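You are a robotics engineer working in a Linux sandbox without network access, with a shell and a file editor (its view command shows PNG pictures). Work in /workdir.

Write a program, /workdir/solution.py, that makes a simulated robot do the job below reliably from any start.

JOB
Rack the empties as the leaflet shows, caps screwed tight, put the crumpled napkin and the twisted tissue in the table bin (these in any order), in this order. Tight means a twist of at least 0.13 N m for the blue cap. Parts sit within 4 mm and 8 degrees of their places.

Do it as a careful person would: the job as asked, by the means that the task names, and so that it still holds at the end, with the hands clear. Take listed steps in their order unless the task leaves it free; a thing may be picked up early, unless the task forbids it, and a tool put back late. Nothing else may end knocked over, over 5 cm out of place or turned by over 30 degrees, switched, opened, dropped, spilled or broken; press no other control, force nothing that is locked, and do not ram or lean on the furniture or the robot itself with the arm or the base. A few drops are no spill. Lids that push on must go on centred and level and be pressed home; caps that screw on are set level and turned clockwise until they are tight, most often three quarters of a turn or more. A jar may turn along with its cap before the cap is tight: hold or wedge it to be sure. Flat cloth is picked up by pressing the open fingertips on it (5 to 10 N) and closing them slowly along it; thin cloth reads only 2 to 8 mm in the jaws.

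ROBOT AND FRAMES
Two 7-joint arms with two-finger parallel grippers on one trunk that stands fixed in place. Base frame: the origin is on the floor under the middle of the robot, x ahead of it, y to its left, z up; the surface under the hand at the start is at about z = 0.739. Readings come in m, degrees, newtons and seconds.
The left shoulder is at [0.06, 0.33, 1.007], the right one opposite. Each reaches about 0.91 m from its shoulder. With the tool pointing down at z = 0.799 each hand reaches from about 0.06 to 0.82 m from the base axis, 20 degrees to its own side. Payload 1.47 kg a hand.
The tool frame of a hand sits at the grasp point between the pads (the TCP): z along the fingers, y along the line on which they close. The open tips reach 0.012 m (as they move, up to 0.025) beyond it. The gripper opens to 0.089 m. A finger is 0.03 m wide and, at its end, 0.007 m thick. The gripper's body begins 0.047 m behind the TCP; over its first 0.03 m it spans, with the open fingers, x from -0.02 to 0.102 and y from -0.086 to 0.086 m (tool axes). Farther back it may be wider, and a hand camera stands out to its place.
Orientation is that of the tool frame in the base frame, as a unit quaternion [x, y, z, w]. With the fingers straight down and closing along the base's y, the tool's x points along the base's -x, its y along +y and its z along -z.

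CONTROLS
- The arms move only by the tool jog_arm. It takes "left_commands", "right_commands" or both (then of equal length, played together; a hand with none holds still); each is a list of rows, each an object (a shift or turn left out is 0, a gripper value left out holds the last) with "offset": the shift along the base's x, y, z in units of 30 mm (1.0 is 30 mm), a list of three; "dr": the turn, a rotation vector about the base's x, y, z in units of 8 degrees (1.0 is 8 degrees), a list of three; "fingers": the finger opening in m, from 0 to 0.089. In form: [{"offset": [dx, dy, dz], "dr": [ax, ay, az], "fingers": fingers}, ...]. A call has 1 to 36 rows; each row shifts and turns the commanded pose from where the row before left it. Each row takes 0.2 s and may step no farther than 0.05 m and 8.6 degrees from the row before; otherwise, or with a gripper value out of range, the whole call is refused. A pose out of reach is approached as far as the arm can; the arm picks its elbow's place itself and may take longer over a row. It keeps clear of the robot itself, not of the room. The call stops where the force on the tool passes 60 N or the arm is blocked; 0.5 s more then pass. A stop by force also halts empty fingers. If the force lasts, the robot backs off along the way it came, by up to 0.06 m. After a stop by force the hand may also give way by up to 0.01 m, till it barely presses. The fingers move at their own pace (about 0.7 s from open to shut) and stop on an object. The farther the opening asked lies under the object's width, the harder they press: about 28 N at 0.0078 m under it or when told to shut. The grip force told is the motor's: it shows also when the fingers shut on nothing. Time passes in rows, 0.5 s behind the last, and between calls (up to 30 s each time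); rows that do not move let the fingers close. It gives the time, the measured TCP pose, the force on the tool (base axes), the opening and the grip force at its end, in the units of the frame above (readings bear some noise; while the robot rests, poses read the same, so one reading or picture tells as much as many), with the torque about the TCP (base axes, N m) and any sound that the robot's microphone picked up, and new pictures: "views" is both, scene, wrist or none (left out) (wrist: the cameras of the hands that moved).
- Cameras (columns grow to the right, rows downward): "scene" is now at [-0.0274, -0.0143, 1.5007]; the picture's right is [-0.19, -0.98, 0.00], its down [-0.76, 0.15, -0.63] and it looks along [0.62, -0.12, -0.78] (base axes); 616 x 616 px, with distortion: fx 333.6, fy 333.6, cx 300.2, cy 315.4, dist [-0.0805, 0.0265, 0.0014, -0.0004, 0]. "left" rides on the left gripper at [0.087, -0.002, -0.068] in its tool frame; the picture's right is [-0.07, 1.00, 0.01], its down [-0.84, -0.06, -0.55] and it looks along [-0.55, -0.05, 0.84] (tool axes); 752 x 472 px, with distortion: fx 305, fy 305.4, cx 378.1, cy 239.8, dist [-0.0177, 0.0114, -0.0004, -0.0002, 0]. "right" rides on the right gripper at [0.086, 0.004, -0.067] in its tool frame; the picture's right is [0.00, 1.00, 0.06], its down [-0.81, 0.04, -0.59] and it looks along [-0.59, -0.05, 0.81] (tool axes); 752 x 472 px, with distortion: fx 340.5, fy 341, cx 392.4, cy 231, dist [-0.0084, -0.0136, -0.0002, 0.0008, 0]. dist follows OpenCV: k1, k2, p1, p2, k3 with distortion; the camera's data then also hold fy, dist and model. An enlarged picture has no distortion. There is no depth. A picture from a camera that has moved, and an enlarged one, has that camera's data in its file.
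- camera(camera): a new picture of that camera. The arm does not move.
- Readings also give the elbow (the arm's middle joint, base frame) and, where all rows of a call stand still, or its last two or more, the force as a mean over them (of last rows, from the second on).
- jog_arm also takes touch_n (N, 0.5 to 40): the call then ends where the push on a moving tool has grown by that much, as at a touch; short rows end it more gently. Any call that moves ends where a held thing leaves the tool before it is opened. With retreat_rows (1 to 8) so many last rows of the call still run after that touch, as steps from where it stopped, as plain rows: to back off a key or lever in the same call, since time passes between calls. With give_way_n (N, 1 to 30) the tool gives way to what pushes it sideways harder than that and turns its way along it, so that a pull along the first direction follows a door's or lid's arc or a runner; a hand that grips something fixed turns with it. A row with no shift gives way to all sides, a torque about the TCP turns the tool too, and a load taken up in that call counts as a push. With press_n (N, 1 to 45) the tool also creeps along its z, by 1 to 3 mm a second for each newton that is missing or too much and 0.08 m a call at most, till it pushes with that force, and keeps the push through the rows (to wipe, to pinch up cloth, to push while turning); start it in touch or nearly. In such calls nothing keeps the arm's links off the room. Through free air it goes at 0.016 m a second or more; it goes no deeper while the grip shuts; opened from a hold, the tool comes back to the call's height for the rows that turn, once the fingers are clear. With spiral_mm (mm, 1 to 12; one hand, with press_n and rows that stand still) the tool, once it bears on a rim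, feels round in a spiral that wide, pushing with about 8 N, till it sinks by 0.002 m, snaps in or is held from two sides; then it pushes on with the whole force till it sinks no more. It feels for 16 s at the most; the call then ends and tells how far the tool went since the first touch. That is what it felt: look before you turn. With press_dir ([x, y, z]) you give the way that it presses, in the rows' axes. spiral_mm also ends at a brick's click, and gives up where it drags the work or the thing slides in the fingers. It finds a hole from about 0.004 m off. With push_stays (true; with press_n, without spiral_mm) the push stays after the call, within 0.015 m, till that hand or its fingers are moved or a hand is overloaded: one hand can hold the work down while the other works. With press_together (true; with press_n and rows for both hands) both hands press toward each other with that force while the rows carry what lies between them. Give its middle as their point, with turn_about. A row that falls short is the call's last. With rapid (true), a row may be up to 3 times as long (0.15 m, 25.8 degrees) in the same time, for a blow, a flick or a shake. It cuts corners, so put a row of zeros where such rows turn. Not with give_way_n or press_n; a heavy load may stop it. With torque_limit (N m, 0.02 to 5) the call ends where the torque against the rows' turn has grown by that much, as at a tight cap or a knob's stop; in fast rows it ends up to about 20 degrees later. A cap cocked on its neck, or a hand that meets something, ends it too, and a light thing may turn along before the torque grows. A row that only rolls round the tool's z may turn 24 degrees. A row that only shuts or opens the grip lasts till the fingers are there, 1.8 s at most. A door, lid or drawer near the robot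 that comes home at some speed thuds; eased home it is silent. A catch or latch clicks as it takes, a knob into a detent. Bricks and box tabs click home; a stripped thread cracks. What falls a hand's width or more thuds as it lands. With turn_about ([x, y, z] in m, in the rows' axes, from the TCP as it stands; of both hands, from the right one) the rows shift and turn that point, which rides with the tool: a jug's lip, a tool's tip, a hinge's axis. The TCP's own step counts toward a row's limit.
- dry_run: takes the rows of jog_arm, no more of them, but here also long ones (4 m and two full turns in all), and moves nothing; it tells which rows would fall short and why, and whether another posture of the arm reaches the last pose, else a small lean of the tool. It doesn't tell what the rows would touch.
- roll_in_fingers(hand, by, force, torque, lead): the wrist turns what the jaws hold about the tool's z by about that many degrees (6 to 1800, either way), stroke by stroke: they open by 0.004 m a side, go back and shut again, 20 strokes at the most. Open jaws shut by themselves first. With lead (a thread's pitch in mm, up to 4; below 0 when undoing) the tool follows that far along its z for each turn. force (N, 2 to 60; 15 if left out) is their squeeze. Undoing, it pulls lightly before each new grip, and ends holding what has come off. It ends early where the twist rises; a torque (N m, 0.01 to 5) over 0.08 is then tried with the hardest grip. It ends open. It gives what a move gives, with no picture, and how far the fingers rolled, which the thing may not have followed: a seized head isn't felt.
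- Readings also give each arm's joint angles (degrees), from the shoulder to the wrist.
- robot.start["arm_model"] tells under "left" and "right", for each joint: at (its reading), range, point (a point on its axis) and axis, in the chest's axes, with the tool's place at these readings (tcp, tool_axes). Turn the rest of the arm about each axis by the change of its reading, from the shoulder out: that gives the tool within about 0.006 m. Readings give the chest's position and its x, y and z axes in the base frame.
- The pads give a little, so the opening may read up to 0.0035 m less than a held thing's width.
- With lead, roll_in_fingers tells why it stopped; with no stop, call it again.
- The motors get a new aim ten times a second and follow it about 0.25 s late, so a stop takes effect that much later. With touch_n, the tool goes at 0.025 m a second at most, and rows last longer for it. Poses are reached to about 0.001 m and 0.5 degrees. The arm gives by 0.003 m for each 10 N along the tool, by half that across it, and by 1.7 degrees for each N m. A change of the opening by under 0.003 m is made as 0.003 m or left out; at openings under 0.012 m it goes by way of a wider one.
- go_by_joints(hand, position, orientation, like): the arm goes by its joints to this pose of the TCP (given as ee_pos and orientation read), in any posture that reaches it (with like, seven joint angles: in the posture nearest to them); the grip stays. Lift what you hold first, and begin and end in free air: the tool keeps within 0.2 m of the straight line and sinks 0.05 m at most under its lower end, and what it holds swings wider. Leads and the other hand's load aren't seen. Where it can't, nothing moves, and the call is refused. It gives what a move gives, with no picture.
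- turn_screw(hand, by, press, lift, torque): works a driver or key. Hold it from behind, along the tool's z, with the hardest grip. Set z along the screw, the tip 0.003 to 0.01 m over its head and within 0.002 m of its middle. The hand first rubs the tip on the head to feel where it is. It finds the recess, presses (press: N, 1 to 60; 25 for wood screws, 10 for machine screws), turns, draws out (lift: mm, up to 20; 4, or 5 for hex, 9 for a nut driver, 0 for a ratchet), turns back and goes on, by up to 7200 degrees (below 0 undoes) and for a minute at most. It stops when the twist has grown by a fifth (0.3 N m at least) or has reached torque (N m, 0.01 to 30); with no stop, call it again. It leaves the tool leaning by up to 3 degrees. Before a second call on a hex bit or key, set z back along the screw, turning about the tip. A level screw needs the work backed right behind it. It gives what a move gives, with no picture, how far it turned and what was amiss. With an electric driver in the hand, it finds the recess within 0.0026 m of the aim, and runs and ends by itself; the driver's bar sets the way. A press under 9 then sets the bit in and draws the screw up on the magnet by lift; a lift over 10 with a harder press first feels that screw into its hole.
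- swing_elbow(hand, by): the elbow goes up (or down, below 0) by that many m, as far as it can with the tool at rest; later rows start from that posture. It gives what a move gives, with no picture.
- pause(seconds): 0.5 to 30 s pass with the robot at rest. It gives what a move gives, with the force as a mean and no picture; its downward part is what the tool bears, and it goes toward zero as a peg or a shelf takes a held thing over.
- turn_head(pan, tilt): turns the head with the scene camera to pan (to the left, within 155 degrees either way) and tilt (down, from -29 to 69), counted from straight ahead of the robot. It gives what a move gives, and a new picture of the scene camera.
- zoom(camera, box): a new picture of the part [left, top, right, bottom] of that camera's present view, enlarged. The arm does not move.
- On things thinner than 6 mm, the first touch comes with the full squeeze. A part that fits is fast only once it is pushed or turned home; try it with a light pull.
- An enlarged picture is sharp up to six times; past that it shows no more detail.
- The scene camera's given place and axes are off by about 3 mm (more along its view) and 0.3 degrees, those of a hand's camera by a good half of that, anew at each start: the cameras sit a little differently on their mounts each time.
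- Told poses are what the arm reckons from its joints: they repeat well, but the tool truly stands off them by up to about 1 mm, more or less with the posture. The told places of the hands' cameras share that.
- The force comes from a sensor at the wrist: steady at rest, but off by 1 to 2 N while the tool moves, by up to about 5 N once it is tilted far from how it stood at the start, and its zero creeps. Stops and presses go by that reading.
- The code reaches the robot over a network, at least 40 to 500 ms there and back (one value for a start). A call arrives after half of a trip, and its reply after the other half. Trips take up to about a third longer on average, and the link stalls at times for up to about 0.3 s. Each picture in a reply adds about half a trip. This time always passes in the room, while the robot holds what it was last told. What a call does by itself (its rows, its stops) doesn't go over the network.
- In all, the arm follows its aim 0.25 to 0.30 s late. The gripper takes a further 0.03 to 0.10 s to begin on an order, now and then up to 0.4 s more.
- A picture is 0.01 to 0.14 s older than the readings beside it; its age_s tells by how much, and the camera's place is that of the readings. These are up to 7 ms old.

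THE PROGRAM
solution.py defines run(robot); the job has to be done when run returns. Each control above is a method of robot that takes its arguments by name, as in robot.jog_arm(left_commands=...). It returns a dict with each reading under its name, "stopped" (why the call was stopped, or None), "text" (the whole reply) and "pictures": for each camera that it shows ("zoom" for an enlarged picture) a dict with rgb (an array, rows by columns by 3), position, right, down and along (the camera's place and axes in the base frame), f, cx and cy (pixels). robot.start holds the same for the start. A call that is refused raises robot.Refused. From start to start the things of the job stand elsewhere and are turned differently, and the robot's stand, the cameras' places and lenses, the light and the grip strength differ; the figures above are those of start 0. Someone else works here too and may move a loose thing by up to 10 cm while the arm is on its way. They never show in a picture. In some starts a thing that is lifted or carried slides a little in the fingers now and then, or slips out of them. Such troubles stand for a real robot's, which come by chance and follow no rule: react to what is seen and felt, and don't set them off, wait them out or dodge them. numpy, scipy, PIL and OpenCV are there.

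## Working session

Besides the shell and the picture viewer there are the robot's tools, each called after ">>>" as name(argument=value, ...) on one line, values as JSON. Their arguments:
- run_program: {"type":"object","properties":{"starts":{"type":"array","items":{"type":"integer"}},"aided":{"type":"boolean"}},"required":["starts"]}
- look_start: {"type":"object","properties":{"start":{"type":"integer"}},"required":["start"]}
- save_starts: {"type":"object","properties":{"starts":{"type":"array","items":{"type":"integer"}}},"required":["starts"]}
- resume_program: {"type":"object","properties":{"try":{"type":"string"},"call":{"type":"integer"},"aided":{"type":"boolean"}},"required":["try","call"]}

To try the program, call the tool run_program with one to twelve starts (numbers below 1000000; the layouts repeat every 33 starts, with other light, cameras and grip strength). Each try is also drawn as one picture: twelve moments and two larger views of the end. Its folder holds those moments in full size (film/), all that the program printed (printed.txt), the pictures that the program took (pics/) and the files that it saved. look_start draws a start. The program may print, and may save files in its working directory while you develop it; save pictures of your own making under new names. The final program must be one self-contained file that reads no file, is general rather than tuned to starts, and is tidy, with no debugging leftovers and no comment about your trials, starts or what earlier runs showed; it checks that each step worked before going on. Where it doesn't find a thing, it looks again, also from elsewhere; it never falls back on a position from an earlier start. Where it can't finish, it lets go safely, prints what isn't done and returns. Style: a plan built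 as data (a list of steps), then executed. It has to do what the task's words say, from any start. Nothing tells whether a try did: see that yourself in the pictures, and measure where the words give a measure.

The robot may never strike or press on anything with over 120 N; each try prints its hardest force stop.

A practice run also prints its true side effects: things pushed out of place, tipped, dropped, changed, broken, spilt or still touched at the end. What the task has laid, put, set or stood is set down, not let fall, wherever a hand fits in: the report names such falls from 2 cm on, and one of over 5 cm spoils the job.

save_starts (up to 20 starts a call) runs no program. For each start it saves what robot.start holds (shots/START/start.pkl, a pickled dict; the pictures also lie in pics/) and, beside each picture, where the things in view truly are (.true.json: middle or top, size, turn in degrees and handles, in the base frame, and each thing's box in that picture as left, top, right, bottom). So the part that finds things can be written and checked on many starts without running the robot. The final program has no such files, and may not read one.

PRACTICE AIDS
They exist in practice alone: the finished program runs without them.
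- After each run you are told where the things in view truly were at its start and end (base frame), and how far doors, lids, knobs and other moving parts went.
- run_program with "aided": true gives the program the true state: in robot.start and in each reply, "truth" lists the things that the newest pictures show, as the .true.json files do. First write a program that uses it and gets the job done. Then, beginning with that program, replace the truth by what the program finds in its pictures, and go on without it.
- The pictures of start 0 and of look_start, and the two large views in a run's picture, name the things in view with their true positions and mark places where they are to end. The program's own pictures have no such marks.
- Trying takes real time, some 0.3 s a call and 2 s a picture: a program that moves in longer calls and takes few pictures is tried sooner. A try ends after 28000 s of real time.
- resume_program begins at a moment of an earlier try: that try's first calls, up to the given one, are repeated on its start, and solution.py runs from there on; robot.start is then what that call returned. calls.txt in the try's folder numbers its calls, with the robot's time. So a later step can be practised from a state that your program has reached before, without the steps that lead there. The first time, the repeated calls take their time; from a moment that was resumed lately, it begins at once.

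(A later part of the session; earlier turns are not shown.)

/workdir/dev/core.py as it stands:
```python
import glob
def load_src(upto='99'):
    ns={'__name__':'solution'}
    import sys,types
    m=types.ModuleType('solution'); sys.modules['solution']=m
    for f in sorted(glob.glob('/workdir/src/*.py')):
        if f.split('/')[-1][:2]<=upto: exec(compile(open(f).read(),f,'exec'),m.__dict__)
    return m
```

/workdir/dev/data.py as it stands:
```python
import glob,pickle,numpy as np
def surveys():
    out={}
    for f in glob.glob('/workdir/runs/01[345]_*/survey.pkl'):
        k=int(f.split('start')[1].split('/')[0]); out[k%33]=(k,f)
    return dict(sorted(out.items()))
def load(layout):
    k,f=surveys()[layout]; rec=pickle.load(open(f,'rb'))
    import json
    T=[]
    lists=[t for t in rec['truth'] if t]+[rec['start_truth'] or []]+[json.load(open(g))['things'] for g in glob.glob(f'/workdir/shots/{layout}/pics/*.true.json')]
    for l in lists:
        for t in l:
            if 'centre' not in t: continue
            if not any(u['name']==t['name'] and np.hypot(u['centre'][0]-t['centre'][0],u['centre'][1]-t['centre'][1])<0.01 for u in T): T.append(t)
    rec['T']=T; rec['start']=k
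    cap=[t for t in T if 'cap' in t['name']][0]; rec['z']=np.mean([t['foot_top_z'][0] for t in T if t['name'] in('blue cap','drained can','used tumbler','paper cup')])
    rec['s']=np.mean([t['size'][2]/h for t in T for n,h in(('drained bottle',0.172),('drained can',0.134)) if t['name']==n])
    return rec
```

>>> run_program(starts=[20,21,22,23,24,25])

```text
start 20: the program ran to its end; ended at 773 s after 465 calls; force stops 0; side effects: none; picture: runs/075_start20/film.png
truly, at the start (base frame, m): drained bottle middle [0.778, 0.031, 0.819], turned -9.0 degrees; drained bottle middle [0.553, -0.263, 0.758], turned -174.0 degrees; drained can middle [0.716, -0.158, 0.8], turned 0.0 degrees; used tumbler middle [0.644, -0.391, 0.777], turned -40.0 degrees; used tumbler middle [0.417, 0.15, 0.777], turned -168.0 degrees; paper cup middle [0.76, 0.392, 0.769], turned -12.0 degrees; blue cap middle [0.803, 0.142, 0.74], turned -14.0 degrees; blue cap middle [0.443, 0.068, 0.74], turned -131.0 degrees; crumpled napkin middle [0.452, 0.445, 0.746]; twisted tissue middle [0.487, 0.326, 0.744]; table bin middle [0.617, 0.351, 0.794], turned -9.0 degrees; clearing caddy middle [0.59, 0.042, 0.753], turned -95.0 degrees
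truly, at the end (base frame, m): drained bottle middle [0.646, 0.128, 0.825], turned -39.0 degrees; drained bottle middle [0.637, 0.037, 0.825], turned 21.0 degrees; drained can middle [0.628, -0.052, 0.806], turned 30.0 degrees; used tumbler middle [0.552, 0.046, 0.783], turned 11.0 degrees; used tumbler middle [0.561, 0.136, 0.783], turned -177.0 degrees; paper cup middle [0.545, -0.044, 0.775], turned -73.0 degrees; blue cap middle [0.637, 0.037, 0.907], turned -149.0 degrees; blue cap middle [0.646, 0.128, 0.907], turned 128.0 degrees; crumpled napkin middle [0.594, 0.326, 0.756]; table bin top [0.617, 0.351, 0.739], turned -9.0 degrees; twisted tissue middle [0.62, 0.354, 0.752]
Done: get bearings
Done: free the hemmed in
Done: rack bottle (back left)
Done: rack bottle (back middle)
Done: screw on cap (back left)
Done: screw on cap (back middle)
Done: rack can (back right)
Done: rack glass (front left)
Done: rack glass (front middle)
Done: rack cup (front right)
Done: throw away paper
Done: throw away paper
Done: look it over

start 21: the program ran to its end; ended at 848 s after 515 calls; force stops 0; side effects: none; picture: runs/075_start21/film.png
truly, at the start (base frame, m): drained bottle middle [0.855, -0.19, 0.822], turned 0.0 degrees; drained bottle middle [0.568, -0.342, 0.76], turned -169.0 degrees; drained can middle [0.687, -0.394, 0.802], turned -143.0 degrees; used tumbler middle [0.444, 0.068, 0.779], turned -130.0 degrees; used tumbler middle [0.735, 0.403, 0.779], turned 134.0 degrees; paper cup middle [0.661, -0.222, 0.771], turned 90.0 degrees; blue cap middle [0.483, 0.014, 0.741], turned -7.0 degrees; blue cap middle [0.566, -0.201, 0.741], turned -55.0 degrees; crumpled napkin middle [0.417, 0.367, 0.747]; twisted tissue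 middle [0.463, 0.251, 0.745]; clearing caddy middle [0.681, -0.009, 0.754], turned -118.0 degrees; table bin middle [0.604, 0.26, 0.801], turned 7.0 degrees
truly, at the end (base frame, m): drained bottle middle [0.766, 0.051, 0.828], turned -18.0 degrees; drained bottle middle [0.721, -0.031, 0.828], turned 124.0 degrees; drained can middle [0.678, -0.113, 0.808], turned -113.0 degrees; used tumbler middle [0.647, 0.009, 0.785], turned -171.0 degrees; used tumbler middle [0.69, 0.09, 0.785], turned 54.0 degrees; paper cup middle [0.603, -0.071, 0.777], turned -179.0 degrees; blue cap middle [0.721, -0.031, 0.912], turned 72.0 degrees; blue cap middle [0.766, 0.051, 0.912], turned 148.0 degrees; crumpled napkin middle [0.598, 0.269, 0.755]; table bin top [0.604, 0.26, 0.74], turned 7.0 degrees; twisted tissue middle [0.609, 0.217, 0.754]
Done: get bearings
Done: free the hemmed in
Done: rack bottle (back left)
Done: rack bottle (back middle)
Done: screw on cap (back left)
Done: screw on cap (back middle)
Done: rack can (back right)
Done: rack glass (front left)
Done: rack glass (front middle)
Done: rack cup (front right)
Done: throw away paper
Done: throw away paper
Done: look it over

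start 22: the program ran to its end; ended at 1441 s after 829 calls; force stops 0; side effects: none; picture: runs/075_start22/film.png
truly, at the start (base frame, m): drained bottle middle [0.612, -0.398, 0.822], turned -34.0 degrees; drained bottle middle [0.491, -0.524, 0.758], turned 153.0 degrees; drained can middle [0.677, -0.517, 0.802], turned -121.0 degrees; used tumbler middle [0.489, 0.014, 0.777], turned 20.0 degrees; used tumbler middle [0.605, -0.709, 0.777], turned 110.0 degrees; paper cup middle [0.659, 0.222, 0.769], turned 116.0 degrees; blue cap middle [0.463, -0.17, 0.738], turned -145.0 degrees; blue cap middle [0.476, -0.052, 0.738], turned 37.0 degrees; crumpled napkin middle [0.544, 0.213, 0.744]; table bin top [0.868, 0.052, 0.737], turned -18.0 degrees; twisted tissue middle [0.551, 0.089, 0.742]; clearing caddy middle [0.641, -0.205, 0.752], turned -100.0 degrees; leaflet middle [0.866, -0.278, 0.866], turned -97.0 degrees
truly, at the end (base frame, m): drained bottle middle [0.706, -0.118, 0.828], turned -41.0 degrees; drained bottle middle [0.688, -0.212, 0.828], turned -179.0 degrees; drained can middle [0.672, -0.308, 0.808], turned -80.0 degrees; used tumbler middle [0.619, -0.104, 0.784], turned 11.0 degrees; used tumbler middle [0.602, -0.198, 0.784], turned 170.0 degrees; paper cup middle [0.585, -0.291, 0.775], turned -110.0 degrees; blue cap middle [0.706, -0.118, 0.915], turned 87.0 degrees; blue cap middle [0.688, -0.212, 0.915], turned -120.0 degrees; crumpled napkin middle [0.544, 0.213, 0.744]; twisted tissue middle [0.475, -0.033, 0.743]
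Done: get bearings
Done: free the hemmed in
Done: rack bottle (back left)
Done: rack bottle (back middle)
Done: screw on cap (back left)
screw on cap (back middle): the cap is not where it was
Done: screw on cap (back middle)
Done: rack can (back right)
Done: rack glass (front left)
Done: rack glass (front middle)
rack cup (front right): it does not go all the way down
Done: rack cup (front right)
throw away paper: no hand can bring it to its place
throw away paper: no hand can bring it to its place
throw away paper: no hand can bring it to its place
throw away paper: no hand can bring it to its place
throw away paper: no hand can bring it to its place
throw away paper: no hand can bring it to its place
throw away paper: no hand can bring it to its place
Not done: throw away paper; throw away paper; look it over

start 23: the program ran to its end; ended at 814 s after 498 calls; force stops 0; side effects: none; picture: runs/075_start23/film.png
truly, at the start (base frame, m): drained bottle middle [0.465, -0.305, 0.837], turned -8.0 degrees; drained bottle middle [0.541, -0.493, 0.772], turned -175.0 degrees; drained can middle [0.648, -0.554, 0.816], turned -119.0 degrees; used tumbler middle [0.636, 0.316, 0.792], turned 61.0 degrees; used tumbler middle [0.75, -0.41, 0.792], turned -56.0 degrees; paper cup middle [0.515, -0.014, 0.783], turned -8.0 degrees; blue cap middle [0.518, -0.229, 0.753], turned -147.0 degrees; blue cap middle [0.525, -0.083, 0.753], turned -145.0 degrees; crumpled napkin middle [0.588, 0.221, 0.758]; twisted tissue middle [0.6, 0.097, 0.756]; clearing caddy middle [0.714, -0.194, 0.766], turned -97.0 degrees
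truly, at the end (base frame, m): drained bottle middle [0.773, -0.104, 0.843], turned -44.0 degrees; drained bottle middle [0.761, -0.198, 0.843], turned 135.0 degrees; drained can middle [0.749, -0.296, 0.823], turned -79.0 degrees; used tumbler middle [0.687, -0.094, 0.798], turned 10.0 degrees; used tumbler middle [0.674, -0.188, 0.798], turned -127.0 degrees; paper cup middle [0.663, -0.285, 0.79], turned -89.0 degrees; blue cap middle [0.761, -0.198, 0.931], turned 36.0 degrees; blue cap middle [0.773, -0.104, 0.931], turned -54.0 degrees; crumpled napkin middle [0.744, 0.084, 0.763]; table bin top [0.76, 0.098, 0.75], turned -93.0 degrees; twisted tissue middle [0.767, 0.1, 0.763]
Done: get bearings
Done: free the hemmed in
Done: rack bottle (back left)
Done: rack bottle (back middle)
Done: screw on cap (back left)
Done: screw on cap (back middle)
Done: rack can (back right)
Done: rack glass (front left)
Done: rack glass (front middle)
Done: rack cup (front right)
Done: throw away paper
Done: throw away paper
Done: look it over

start 24: the program ran to its end; ended at 830 s after 451 calls; force stops 0; side effects: none; picture: runs/075_start24/film.png
truly, at the start (base frame, m): drained bottle middle [0.601, -0.25, 0.827], turned 1.0 degrees; drained bottle middle [0.418, -0.36, 0.767], turned 146.0 degrees; drained can middle [0.629, -0.329, 0.808], turned -167.0 degrees; used tumbler middle [0.606, 0.359, 0.786], turned -16.0 degrees; used tumbler middle [0.543, -0.403, 0.786], turned 12.0 degrees; paper cup middle [0.44, 0.133, 0.778], turned 13.0 degrees; blue cap middle [0.446, -0.08, 0.75], turned 29.0 degrees; blue cap middle [0.372, -0.122, 0.75], turned 41.0 degrees; crumpled napkin middle [0.498, 0.364, 0.756]; twisted tissue middle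 [0.507, 0.24, 0.754]; table bin middle [0.627, 0.214, 0.807], turned 166.0 degrees; clearing caddy middle [0.585, -0.033, 0.762], turned -75.0 degrees
truly, at the end (base frame, m): drained bottle middle [0.606, 0.065, 0.833], turned 2.0 degrees; drained bottle middle [0.629, -0.021, 0.833], turned -162.0 degrees; drained can middle [0.651, -0.107, 0.814], turned -108.0 degrees; used tumbler middle [0.55, -0.044, 0.792], turned -16.0 degrees; used tumbler middle [0.526, 0.043, 0.792], turned 82.0 degrees; paper cup middle [0.572, -0.128, 0.784], turned 13.0 degrees; blue cap middle [0.629, -0.021, 0.914], turned -124.0 degrees; blue cap middle [0.606, 0.065, 0.914], turned -90.0 degrees; crumpled napkin middle [0.592, 0.2, 0.765]; table bin top [0.627, 0.214, 0.748], turned 166.0 degrees; twisted tissue middle [0.633, 0.22, 0.761]
Done: get bearings
Done: free the hemmed in
Done: rack bottle (back left)
Done: rack bottle (back middle)
Done: screw on cap (back left)
Done: screw on cap (back middle)
Done: rack can (back right)
Done: rack glass (front left)
Done: rack glass (front middle)
Done: rack cup (front right)
Done: throw away paper
Done: throw away paper
Done: look it over

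start 25: the program ran to its end; ended at 1113 s after 732 calls; force stops 0; side effects: none; picture: runs/075_start25/film.png
truly, at the start (base frame, m): drained bottle middle [0.753, -0.117, 0.826], turned 72.0 degrees; drained bottle middle [0.638, -0.232, 0.762], turned -166.0 degrees; drained can middle [0.79, -0.216, 0.806], turned -106.0 degrees; used tumbler middle [0.531, 0.02, 0.782], turned -143.0 degrees; used tumbler middle [0.698, -0.413, 0.782], turned 76.0 degrees; paper cup middle [0.465, 0.58, 0.774], turned 86.0 degrees; blue cap middle [0.517, -0.052, 0.744], turned 64.0 degrees; blue cap middle [0.436, 0.178, 0.744], turned -116.0 degrees; crumpled napkin middle [0.441, 0.416, 0.749]; twisted tissue middle [0.494, 0.303, 0.747]; table bin middle [0.601, 0.346, 0.804], turned -57.0 degrees
truly, at the end (base frame, m): drained bottle middle [0.732, 0.18, 0.832], turned -14.0 degrees; drained bottle middle [0.735, 0.087, 0.832], turned 82.0 degrees; drained can middle [0.737, -0.01, 0.812], turned -87.0 degrees; used tumbler middle [0.645, 0.177, 0.788], turned -151.0 degrees; used tumbler middle [0.648, 0.083, 0.788], turned 126.0 degrees; paper cup middle [0.651, -0.011, 0.78], turned 3.0 degrees; blue cap middle [0.735, 0.087, 0.917], turned -78.0 degrees; blue cap middle [0.732, 0.18, 0.917], turned 122.0 degrees; crumpled napkin middle [0.619, 0.343, 0.756]; table bin top [0.601, 0.346, 0.742], turned -57.0 degrees; twisted tissue middle [0.611, 0.385, 0.759]
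get bearings: not all things are to be seen
Done: get bearings
Done: free the hemmed in
Done: rack bottle (back left)
rack bottle (back middle): the bottle has slipped out of the hand
rack bottle (back middle): the bottle has slipped out of the hand
Done: rack bottle (back middle)
Done: screw on cap (back left)
Done: screw on cap (back middle)
Done: rack can (back right)
Done: rack glass (front left)
Done: rack glass (front middle)
Done: rack cup (front right)
Done: throw away paper
throw away paper: the paper is not where it was
throw away paper: not all things are to be seen
Done: throw away paper
Done: look it over
```

View /workdir/runs/075_start22/film.png

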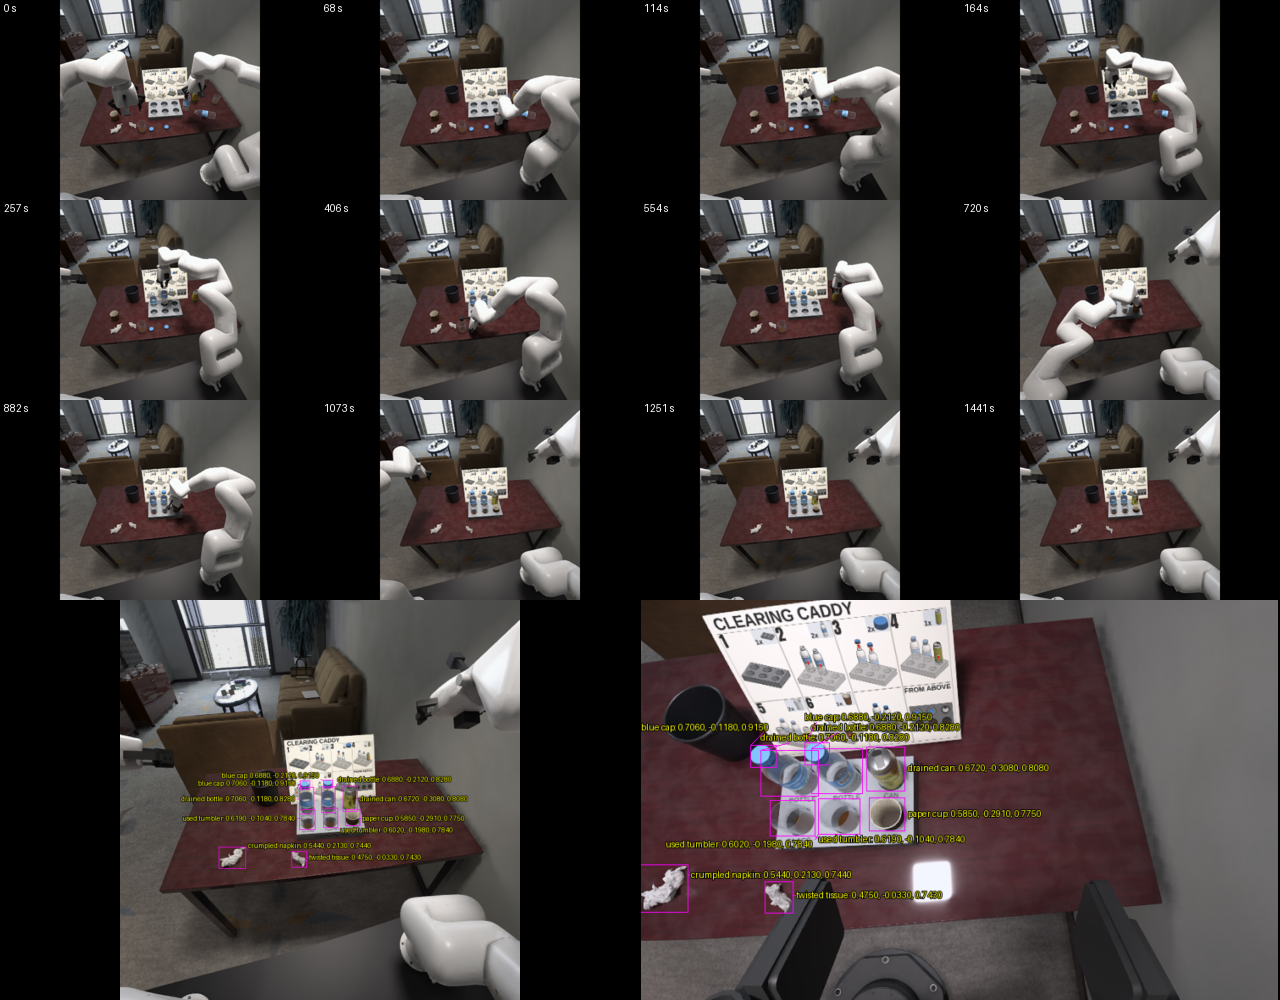

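```bash
cd /workdir; ls runs/075_start22 | head; cat dev/t_plan.py | head -80; cat dev/all.sh; ls shots
```

```text
calls.txt
film
film.png
pics
printed.txt
solution.py
from vis import *
import pickle,os
from dataclasses import replace
def world(L):
    w=pickle.load(open(f'/workdir/out/w{L}.pkl','rb')); w.done=[]; w.__dict__.pop('racked',0)
    for t in w.loose+[w.bin]: t.kind=S.KINDS[t.kind.name]
    return w
if __name__=='__main__':
  for L in map(int,sys.argv[1:]):
    w=world(L); t0=time.time(); out=f'{L:2d}'
    def do(tr):
        w.loose.remove(tr.thing)
        return f'{tr.thing.kind.name[:2]}-{tr.side[0]}{tr.grasp.tilt:.0f}'
    for i,st in enumerate(S.PLAN):
        later=replace(w,loose=[],done=S.PLAN[:i])
        for th in [t for t in w.loose if t.kind.name==st.thing and not any(S.picks(later,t))]:
            tr=S.relay(w,th); out+=' early:'+(do(tr) if tr else 'FAIL')
            if tr: w.loose.append(th.set_down(tr.landing.foot))
    for st in S.PLAN:
        if not st.thing: continue
        landing=S.landing_of(w,st)
        out+=' '
        for _ in range(4):
            tr=S.next_transfer(w,st.thing,landing)
            if tr is None: out+='FAIL'; break
            out+=do(tr)
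            if st.thing=='cap' and tr.landing is landing: out+=f'/{10*len(landing.stroke(S.Space(w,tr.side),tr.grasp))-10}'
            if tr.landing is landing: break
            w.loose.append(tr.thing.set_down(tr.landing.foot)); out+='>'
        w.done.append(st)
    print(out,round(time.time()-t0),flush=True)
#!/bin/bash
cd /workdir/dev; export OMP_NUM_THREADS=1 OPENBLAS_NUM_THREADS=1
python3 $1 0 1 2 3 4 5 6 7 8 9 > /tmp/a 2>&1 & python3 $1 10 11 12 13 14 15 16 17 18 19 > /tmp/b 2>&1; wait; cat /tmp/a /tmp/b
0
1
10
11
12
13
14
15
16
17
18
19
2
3
4
5
6
7
8
9
```

```bash
cd /workdir; cat dev/vis.py; cat dev/t_moved.py; ls out | head -50; tail -40 runs/075_start22/calls.txt | cut -c1-160; ls runs/075_start22/pics | tail -5
```

```text
import sys; sys.path.insert(0,'/workdir/dev')
import data,cv2,numpy as np,time
from scipy.spatial.transform import Rotation
from core import load_src
S=load_src()
np.set_printoptions(precision=4,suppress=True,linewidth=200)
def draw(v,bodies,gam=0.75):
    im=(255*(np.clip(np.exp(v.log)-6,0,255)/255)**gam).astype(np.uint8)[:,:,::-1].copy()
    for b in bodies:
        if getattr(b,'kind',None) is not None and not b.kind.rings:
            cv2.polylines(im,[cv2.convexHull(v.project(b.skin()).astype(np.int32))],True,(0,255,0),1); continue
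        pts,d,_,f=b.outline(v.origin); px=v.project(pts); f=np.broadcast_to(f,len(px))
        for p in px[f]:
            if 0<=p[0]<v.size[0] and 0<=p[1]<v.size[1]: im[int(p[1]+.5)%v.size[1],int(p[0]+.5)%v.size[0]]=(0,255,0)
    return im
def cams():
    return {'scene':S.Camera(np.array([.003,.003,.005,.005,.005,.005])),'left':S.Camera(np.array([.0017,.0017,.003,.003,.003,.003])),'right':S.Camera(np.array([.0017,.0017,.003,.003,.003,.003]))}
def views(r):
    C=cams(); out=[]
    link=type('L',(),{})(); link.readings=r['readings']
    arms={h:S.Arm(link,h) for h in S.SIDES}
    for c,b,p in r['views'][1:]:
        parts=[q for a in arms.values() for q in a.parts(c)]
        out.append(S.View(C[c],p,parts))
    return C,out
from t_plan import *
rng=np.random.default_rng(int(sys.argv[1])); bad=0; N=0
for it in range(int(sys.argv[2])):
    L=int(rng.integers(20)); w=world(L); out=f'{L:2d}'
    def do(tr):
        w.loose.remove(tr.thing); return f'{tr.thing.kind.name[:3]}-{tr.side[0]}{tr.grasp.tilt:.0f}'
    def move(th):
        for _ in range(50):
            d=rng.uniform(.05,.1)*S.bearing(rng.uniform(0,360)); m=S.shifted(th,np.array([d[0],d[1],rng.uniform(-20,20)])); e=m.middle-w.table.centre
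            if abs(e@S.bearing(w.table.yaw))<w.table.half[0]-.05 and abs(e@S.bearing(w.table.yaw+90))<w.table.half[1]-.06 and S.nearest_body(m.skin(),[b for b in w.bodies() if b is not th])>.015:
                th.foot,th.axis=m.foot,m.axis; return
    for i,st in enumerate(S.PLAN):
        later=replace(w,loose=[],done=S.PLAN[:i])
        for th in [t for t in w.loose if t.kind.name==st.thing and not any(S.picks(later,t))]:
            tr=S.relay(w,th)
            if tr: do(tr); w.loose.append(th.set_down(tr.landing.foot))
    for st in S.PLAN:
        if not st.thing: continue
        landing=S.landing_of(w,st); o=''
        tr=S.next_transfer(w,st.thing,landing)
        if tr is None: pickle.dump(w,open(f'/workdir/out/none{sys.argv[1]}_{it}.pkl','wb')); print(L,it,st,'NONE before',[(th.middle.round(3),round(S.angle_of(th.axis)),[(type(b).__name__[:3] if not isinstance(b,S.Thing) else b.kind.name,round(b.distance(th.skin()).min(),3)) for b in w.bodies() if b is not th and b.distance(th.skin()).min()<.09]) for th in w.loose if th.kind.name==st.thing],flush=True); break
        th=tr.thing; move(th); N+=1; keep=pickle.dumps(w)
        for _ in range(5):
            tr=S.next_transfer(w,st.thing,landing)
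            if tr is None: break
            o+=do(tr)
            if tr.landing is landing: break
            w.loose.append(tr.landing.lying if isinstance(tr.landing,S.Lay) else tr.thing.set_down(tr.landing.foot)); o+='>'
        if tr is None or tr.landing is not landing:
            bad+=1; name=f'/workdir/out/bad{sys.argv[1]}_{bad}.pkl'; open(name,'wb').write(keep)
            print(name[-12:],L,st,'FAIL',o,th.kind.name,th.toppled,th.middle.round(3),f'r{min(S.gap(th.middle,s) for s in S.SHOULDER.values()):.2f}',[(type(b).__name__[:3] if not isinstance(b,S.Thing) else b.kind.name,round(b.distance(th.skin()).min(),3)) for b in w.bodies() if b is not th and b.distance(th.skin()).min()<.07],flush=True)
            if th in w.loose: w.loose.remove(th)
        w.done.append(st)
print(bad,N)
a.png
b.png
bad2_1.pkl
bad2_2.pkl
c0.png
c13.png
k13.txt
k2.txt
learn_bin.npz
learn_bin.png
learn_bottle.npz
learn_bottle.png
learn_can.npz
learn_can.png
learn_cap.npz
learn_cap.png
learn_cup.npz
learn_cup.png
learn_glass.npz
learn_glass.png
m0.png
m10.png
none1_22.pkl
t0.png
t1.png
t10.png
t11.png
t12.png
t13.png
t14.png
t15.png
t16.png
t17.png
t18.png
t19.png
t2.png
t3.png
t4.png
t5.png
t6.png
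t7.png
t8.png
t9.png
w0.pkl
w1.pkl
w10.pkl
w11.pkl
w12.pkl
w13.pkl
w14.pkl
790 1364.4 s camera
791 1367.2 s jog_arm
792 1369.0 s jog_arm
793 1370.8 s jog_arm
794 1372.4 s jog_arm
795 1374.7 s jog_arm
796 1374.9 s camera
797 1377.3 s jog_arm
798 1378.8 s jog_arm
799 1379.0 s camera
800 1381.9 s jog_arm
801 1383.8 s jog_arm
802 1384.0 s camera
803 1386.5 s jog_arm
804 1388.1 s jog_arm
805 1388.3 s camera
806 1391.1 s jog_arm
807 1393.0 s jog_arm
808 1393.2 s camera
809 1393.4 s zoom
810 1393.7 s zoom
811 1394.0 s zoom
812 1394.2 s camera
813 1394.5 s zoom
814 1394.7 s camera
815 1395.0 s zoom
816 1426.2 s pause
817 1427.4 s pause
818 1428.5 s pause
819 1429.7 s pause
820 1430.8 s pause
821 1432.0 s pause
822 1433.1 s pause
823 1434.3 s pause
824 1435.5 s pause
825 1436.6 s pause
826 1437.8 s pause
827 1438.9 s pause
828 1440.1 s pause
829 1441.2 s pause
867_zoom.png
868_right.json
868_right.png
869_zoom.json
869_zoom.png
```

>>> save_starts(starts=[20,21,22,23,24,25])

```text
shots/20: start.pkl, pics/000_scene.true.json, pics/000_right.true.json, pics/000_left.true.json
shots/21: start.pkl, pics/000_scene.true.json, pics/000_right.true.json, pics/000_left.true.json
shots/22: start.pkl, pics/000_scene.true.json, pics/000_right.true.json, pics/000_left.true.json
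shots/23: start.pkl, pics/000_scene.true.json, pics/000_right.true.json, pics/000_left.true.json
shots/24: start.pkl, pics/000_scene.true.json, pics/000_right.true.json, pics/000_left.true.json
shots/25: start.pkl, pics/000_scene.true.json, pics/000_right.true.json, pics/000_left.true.json
```

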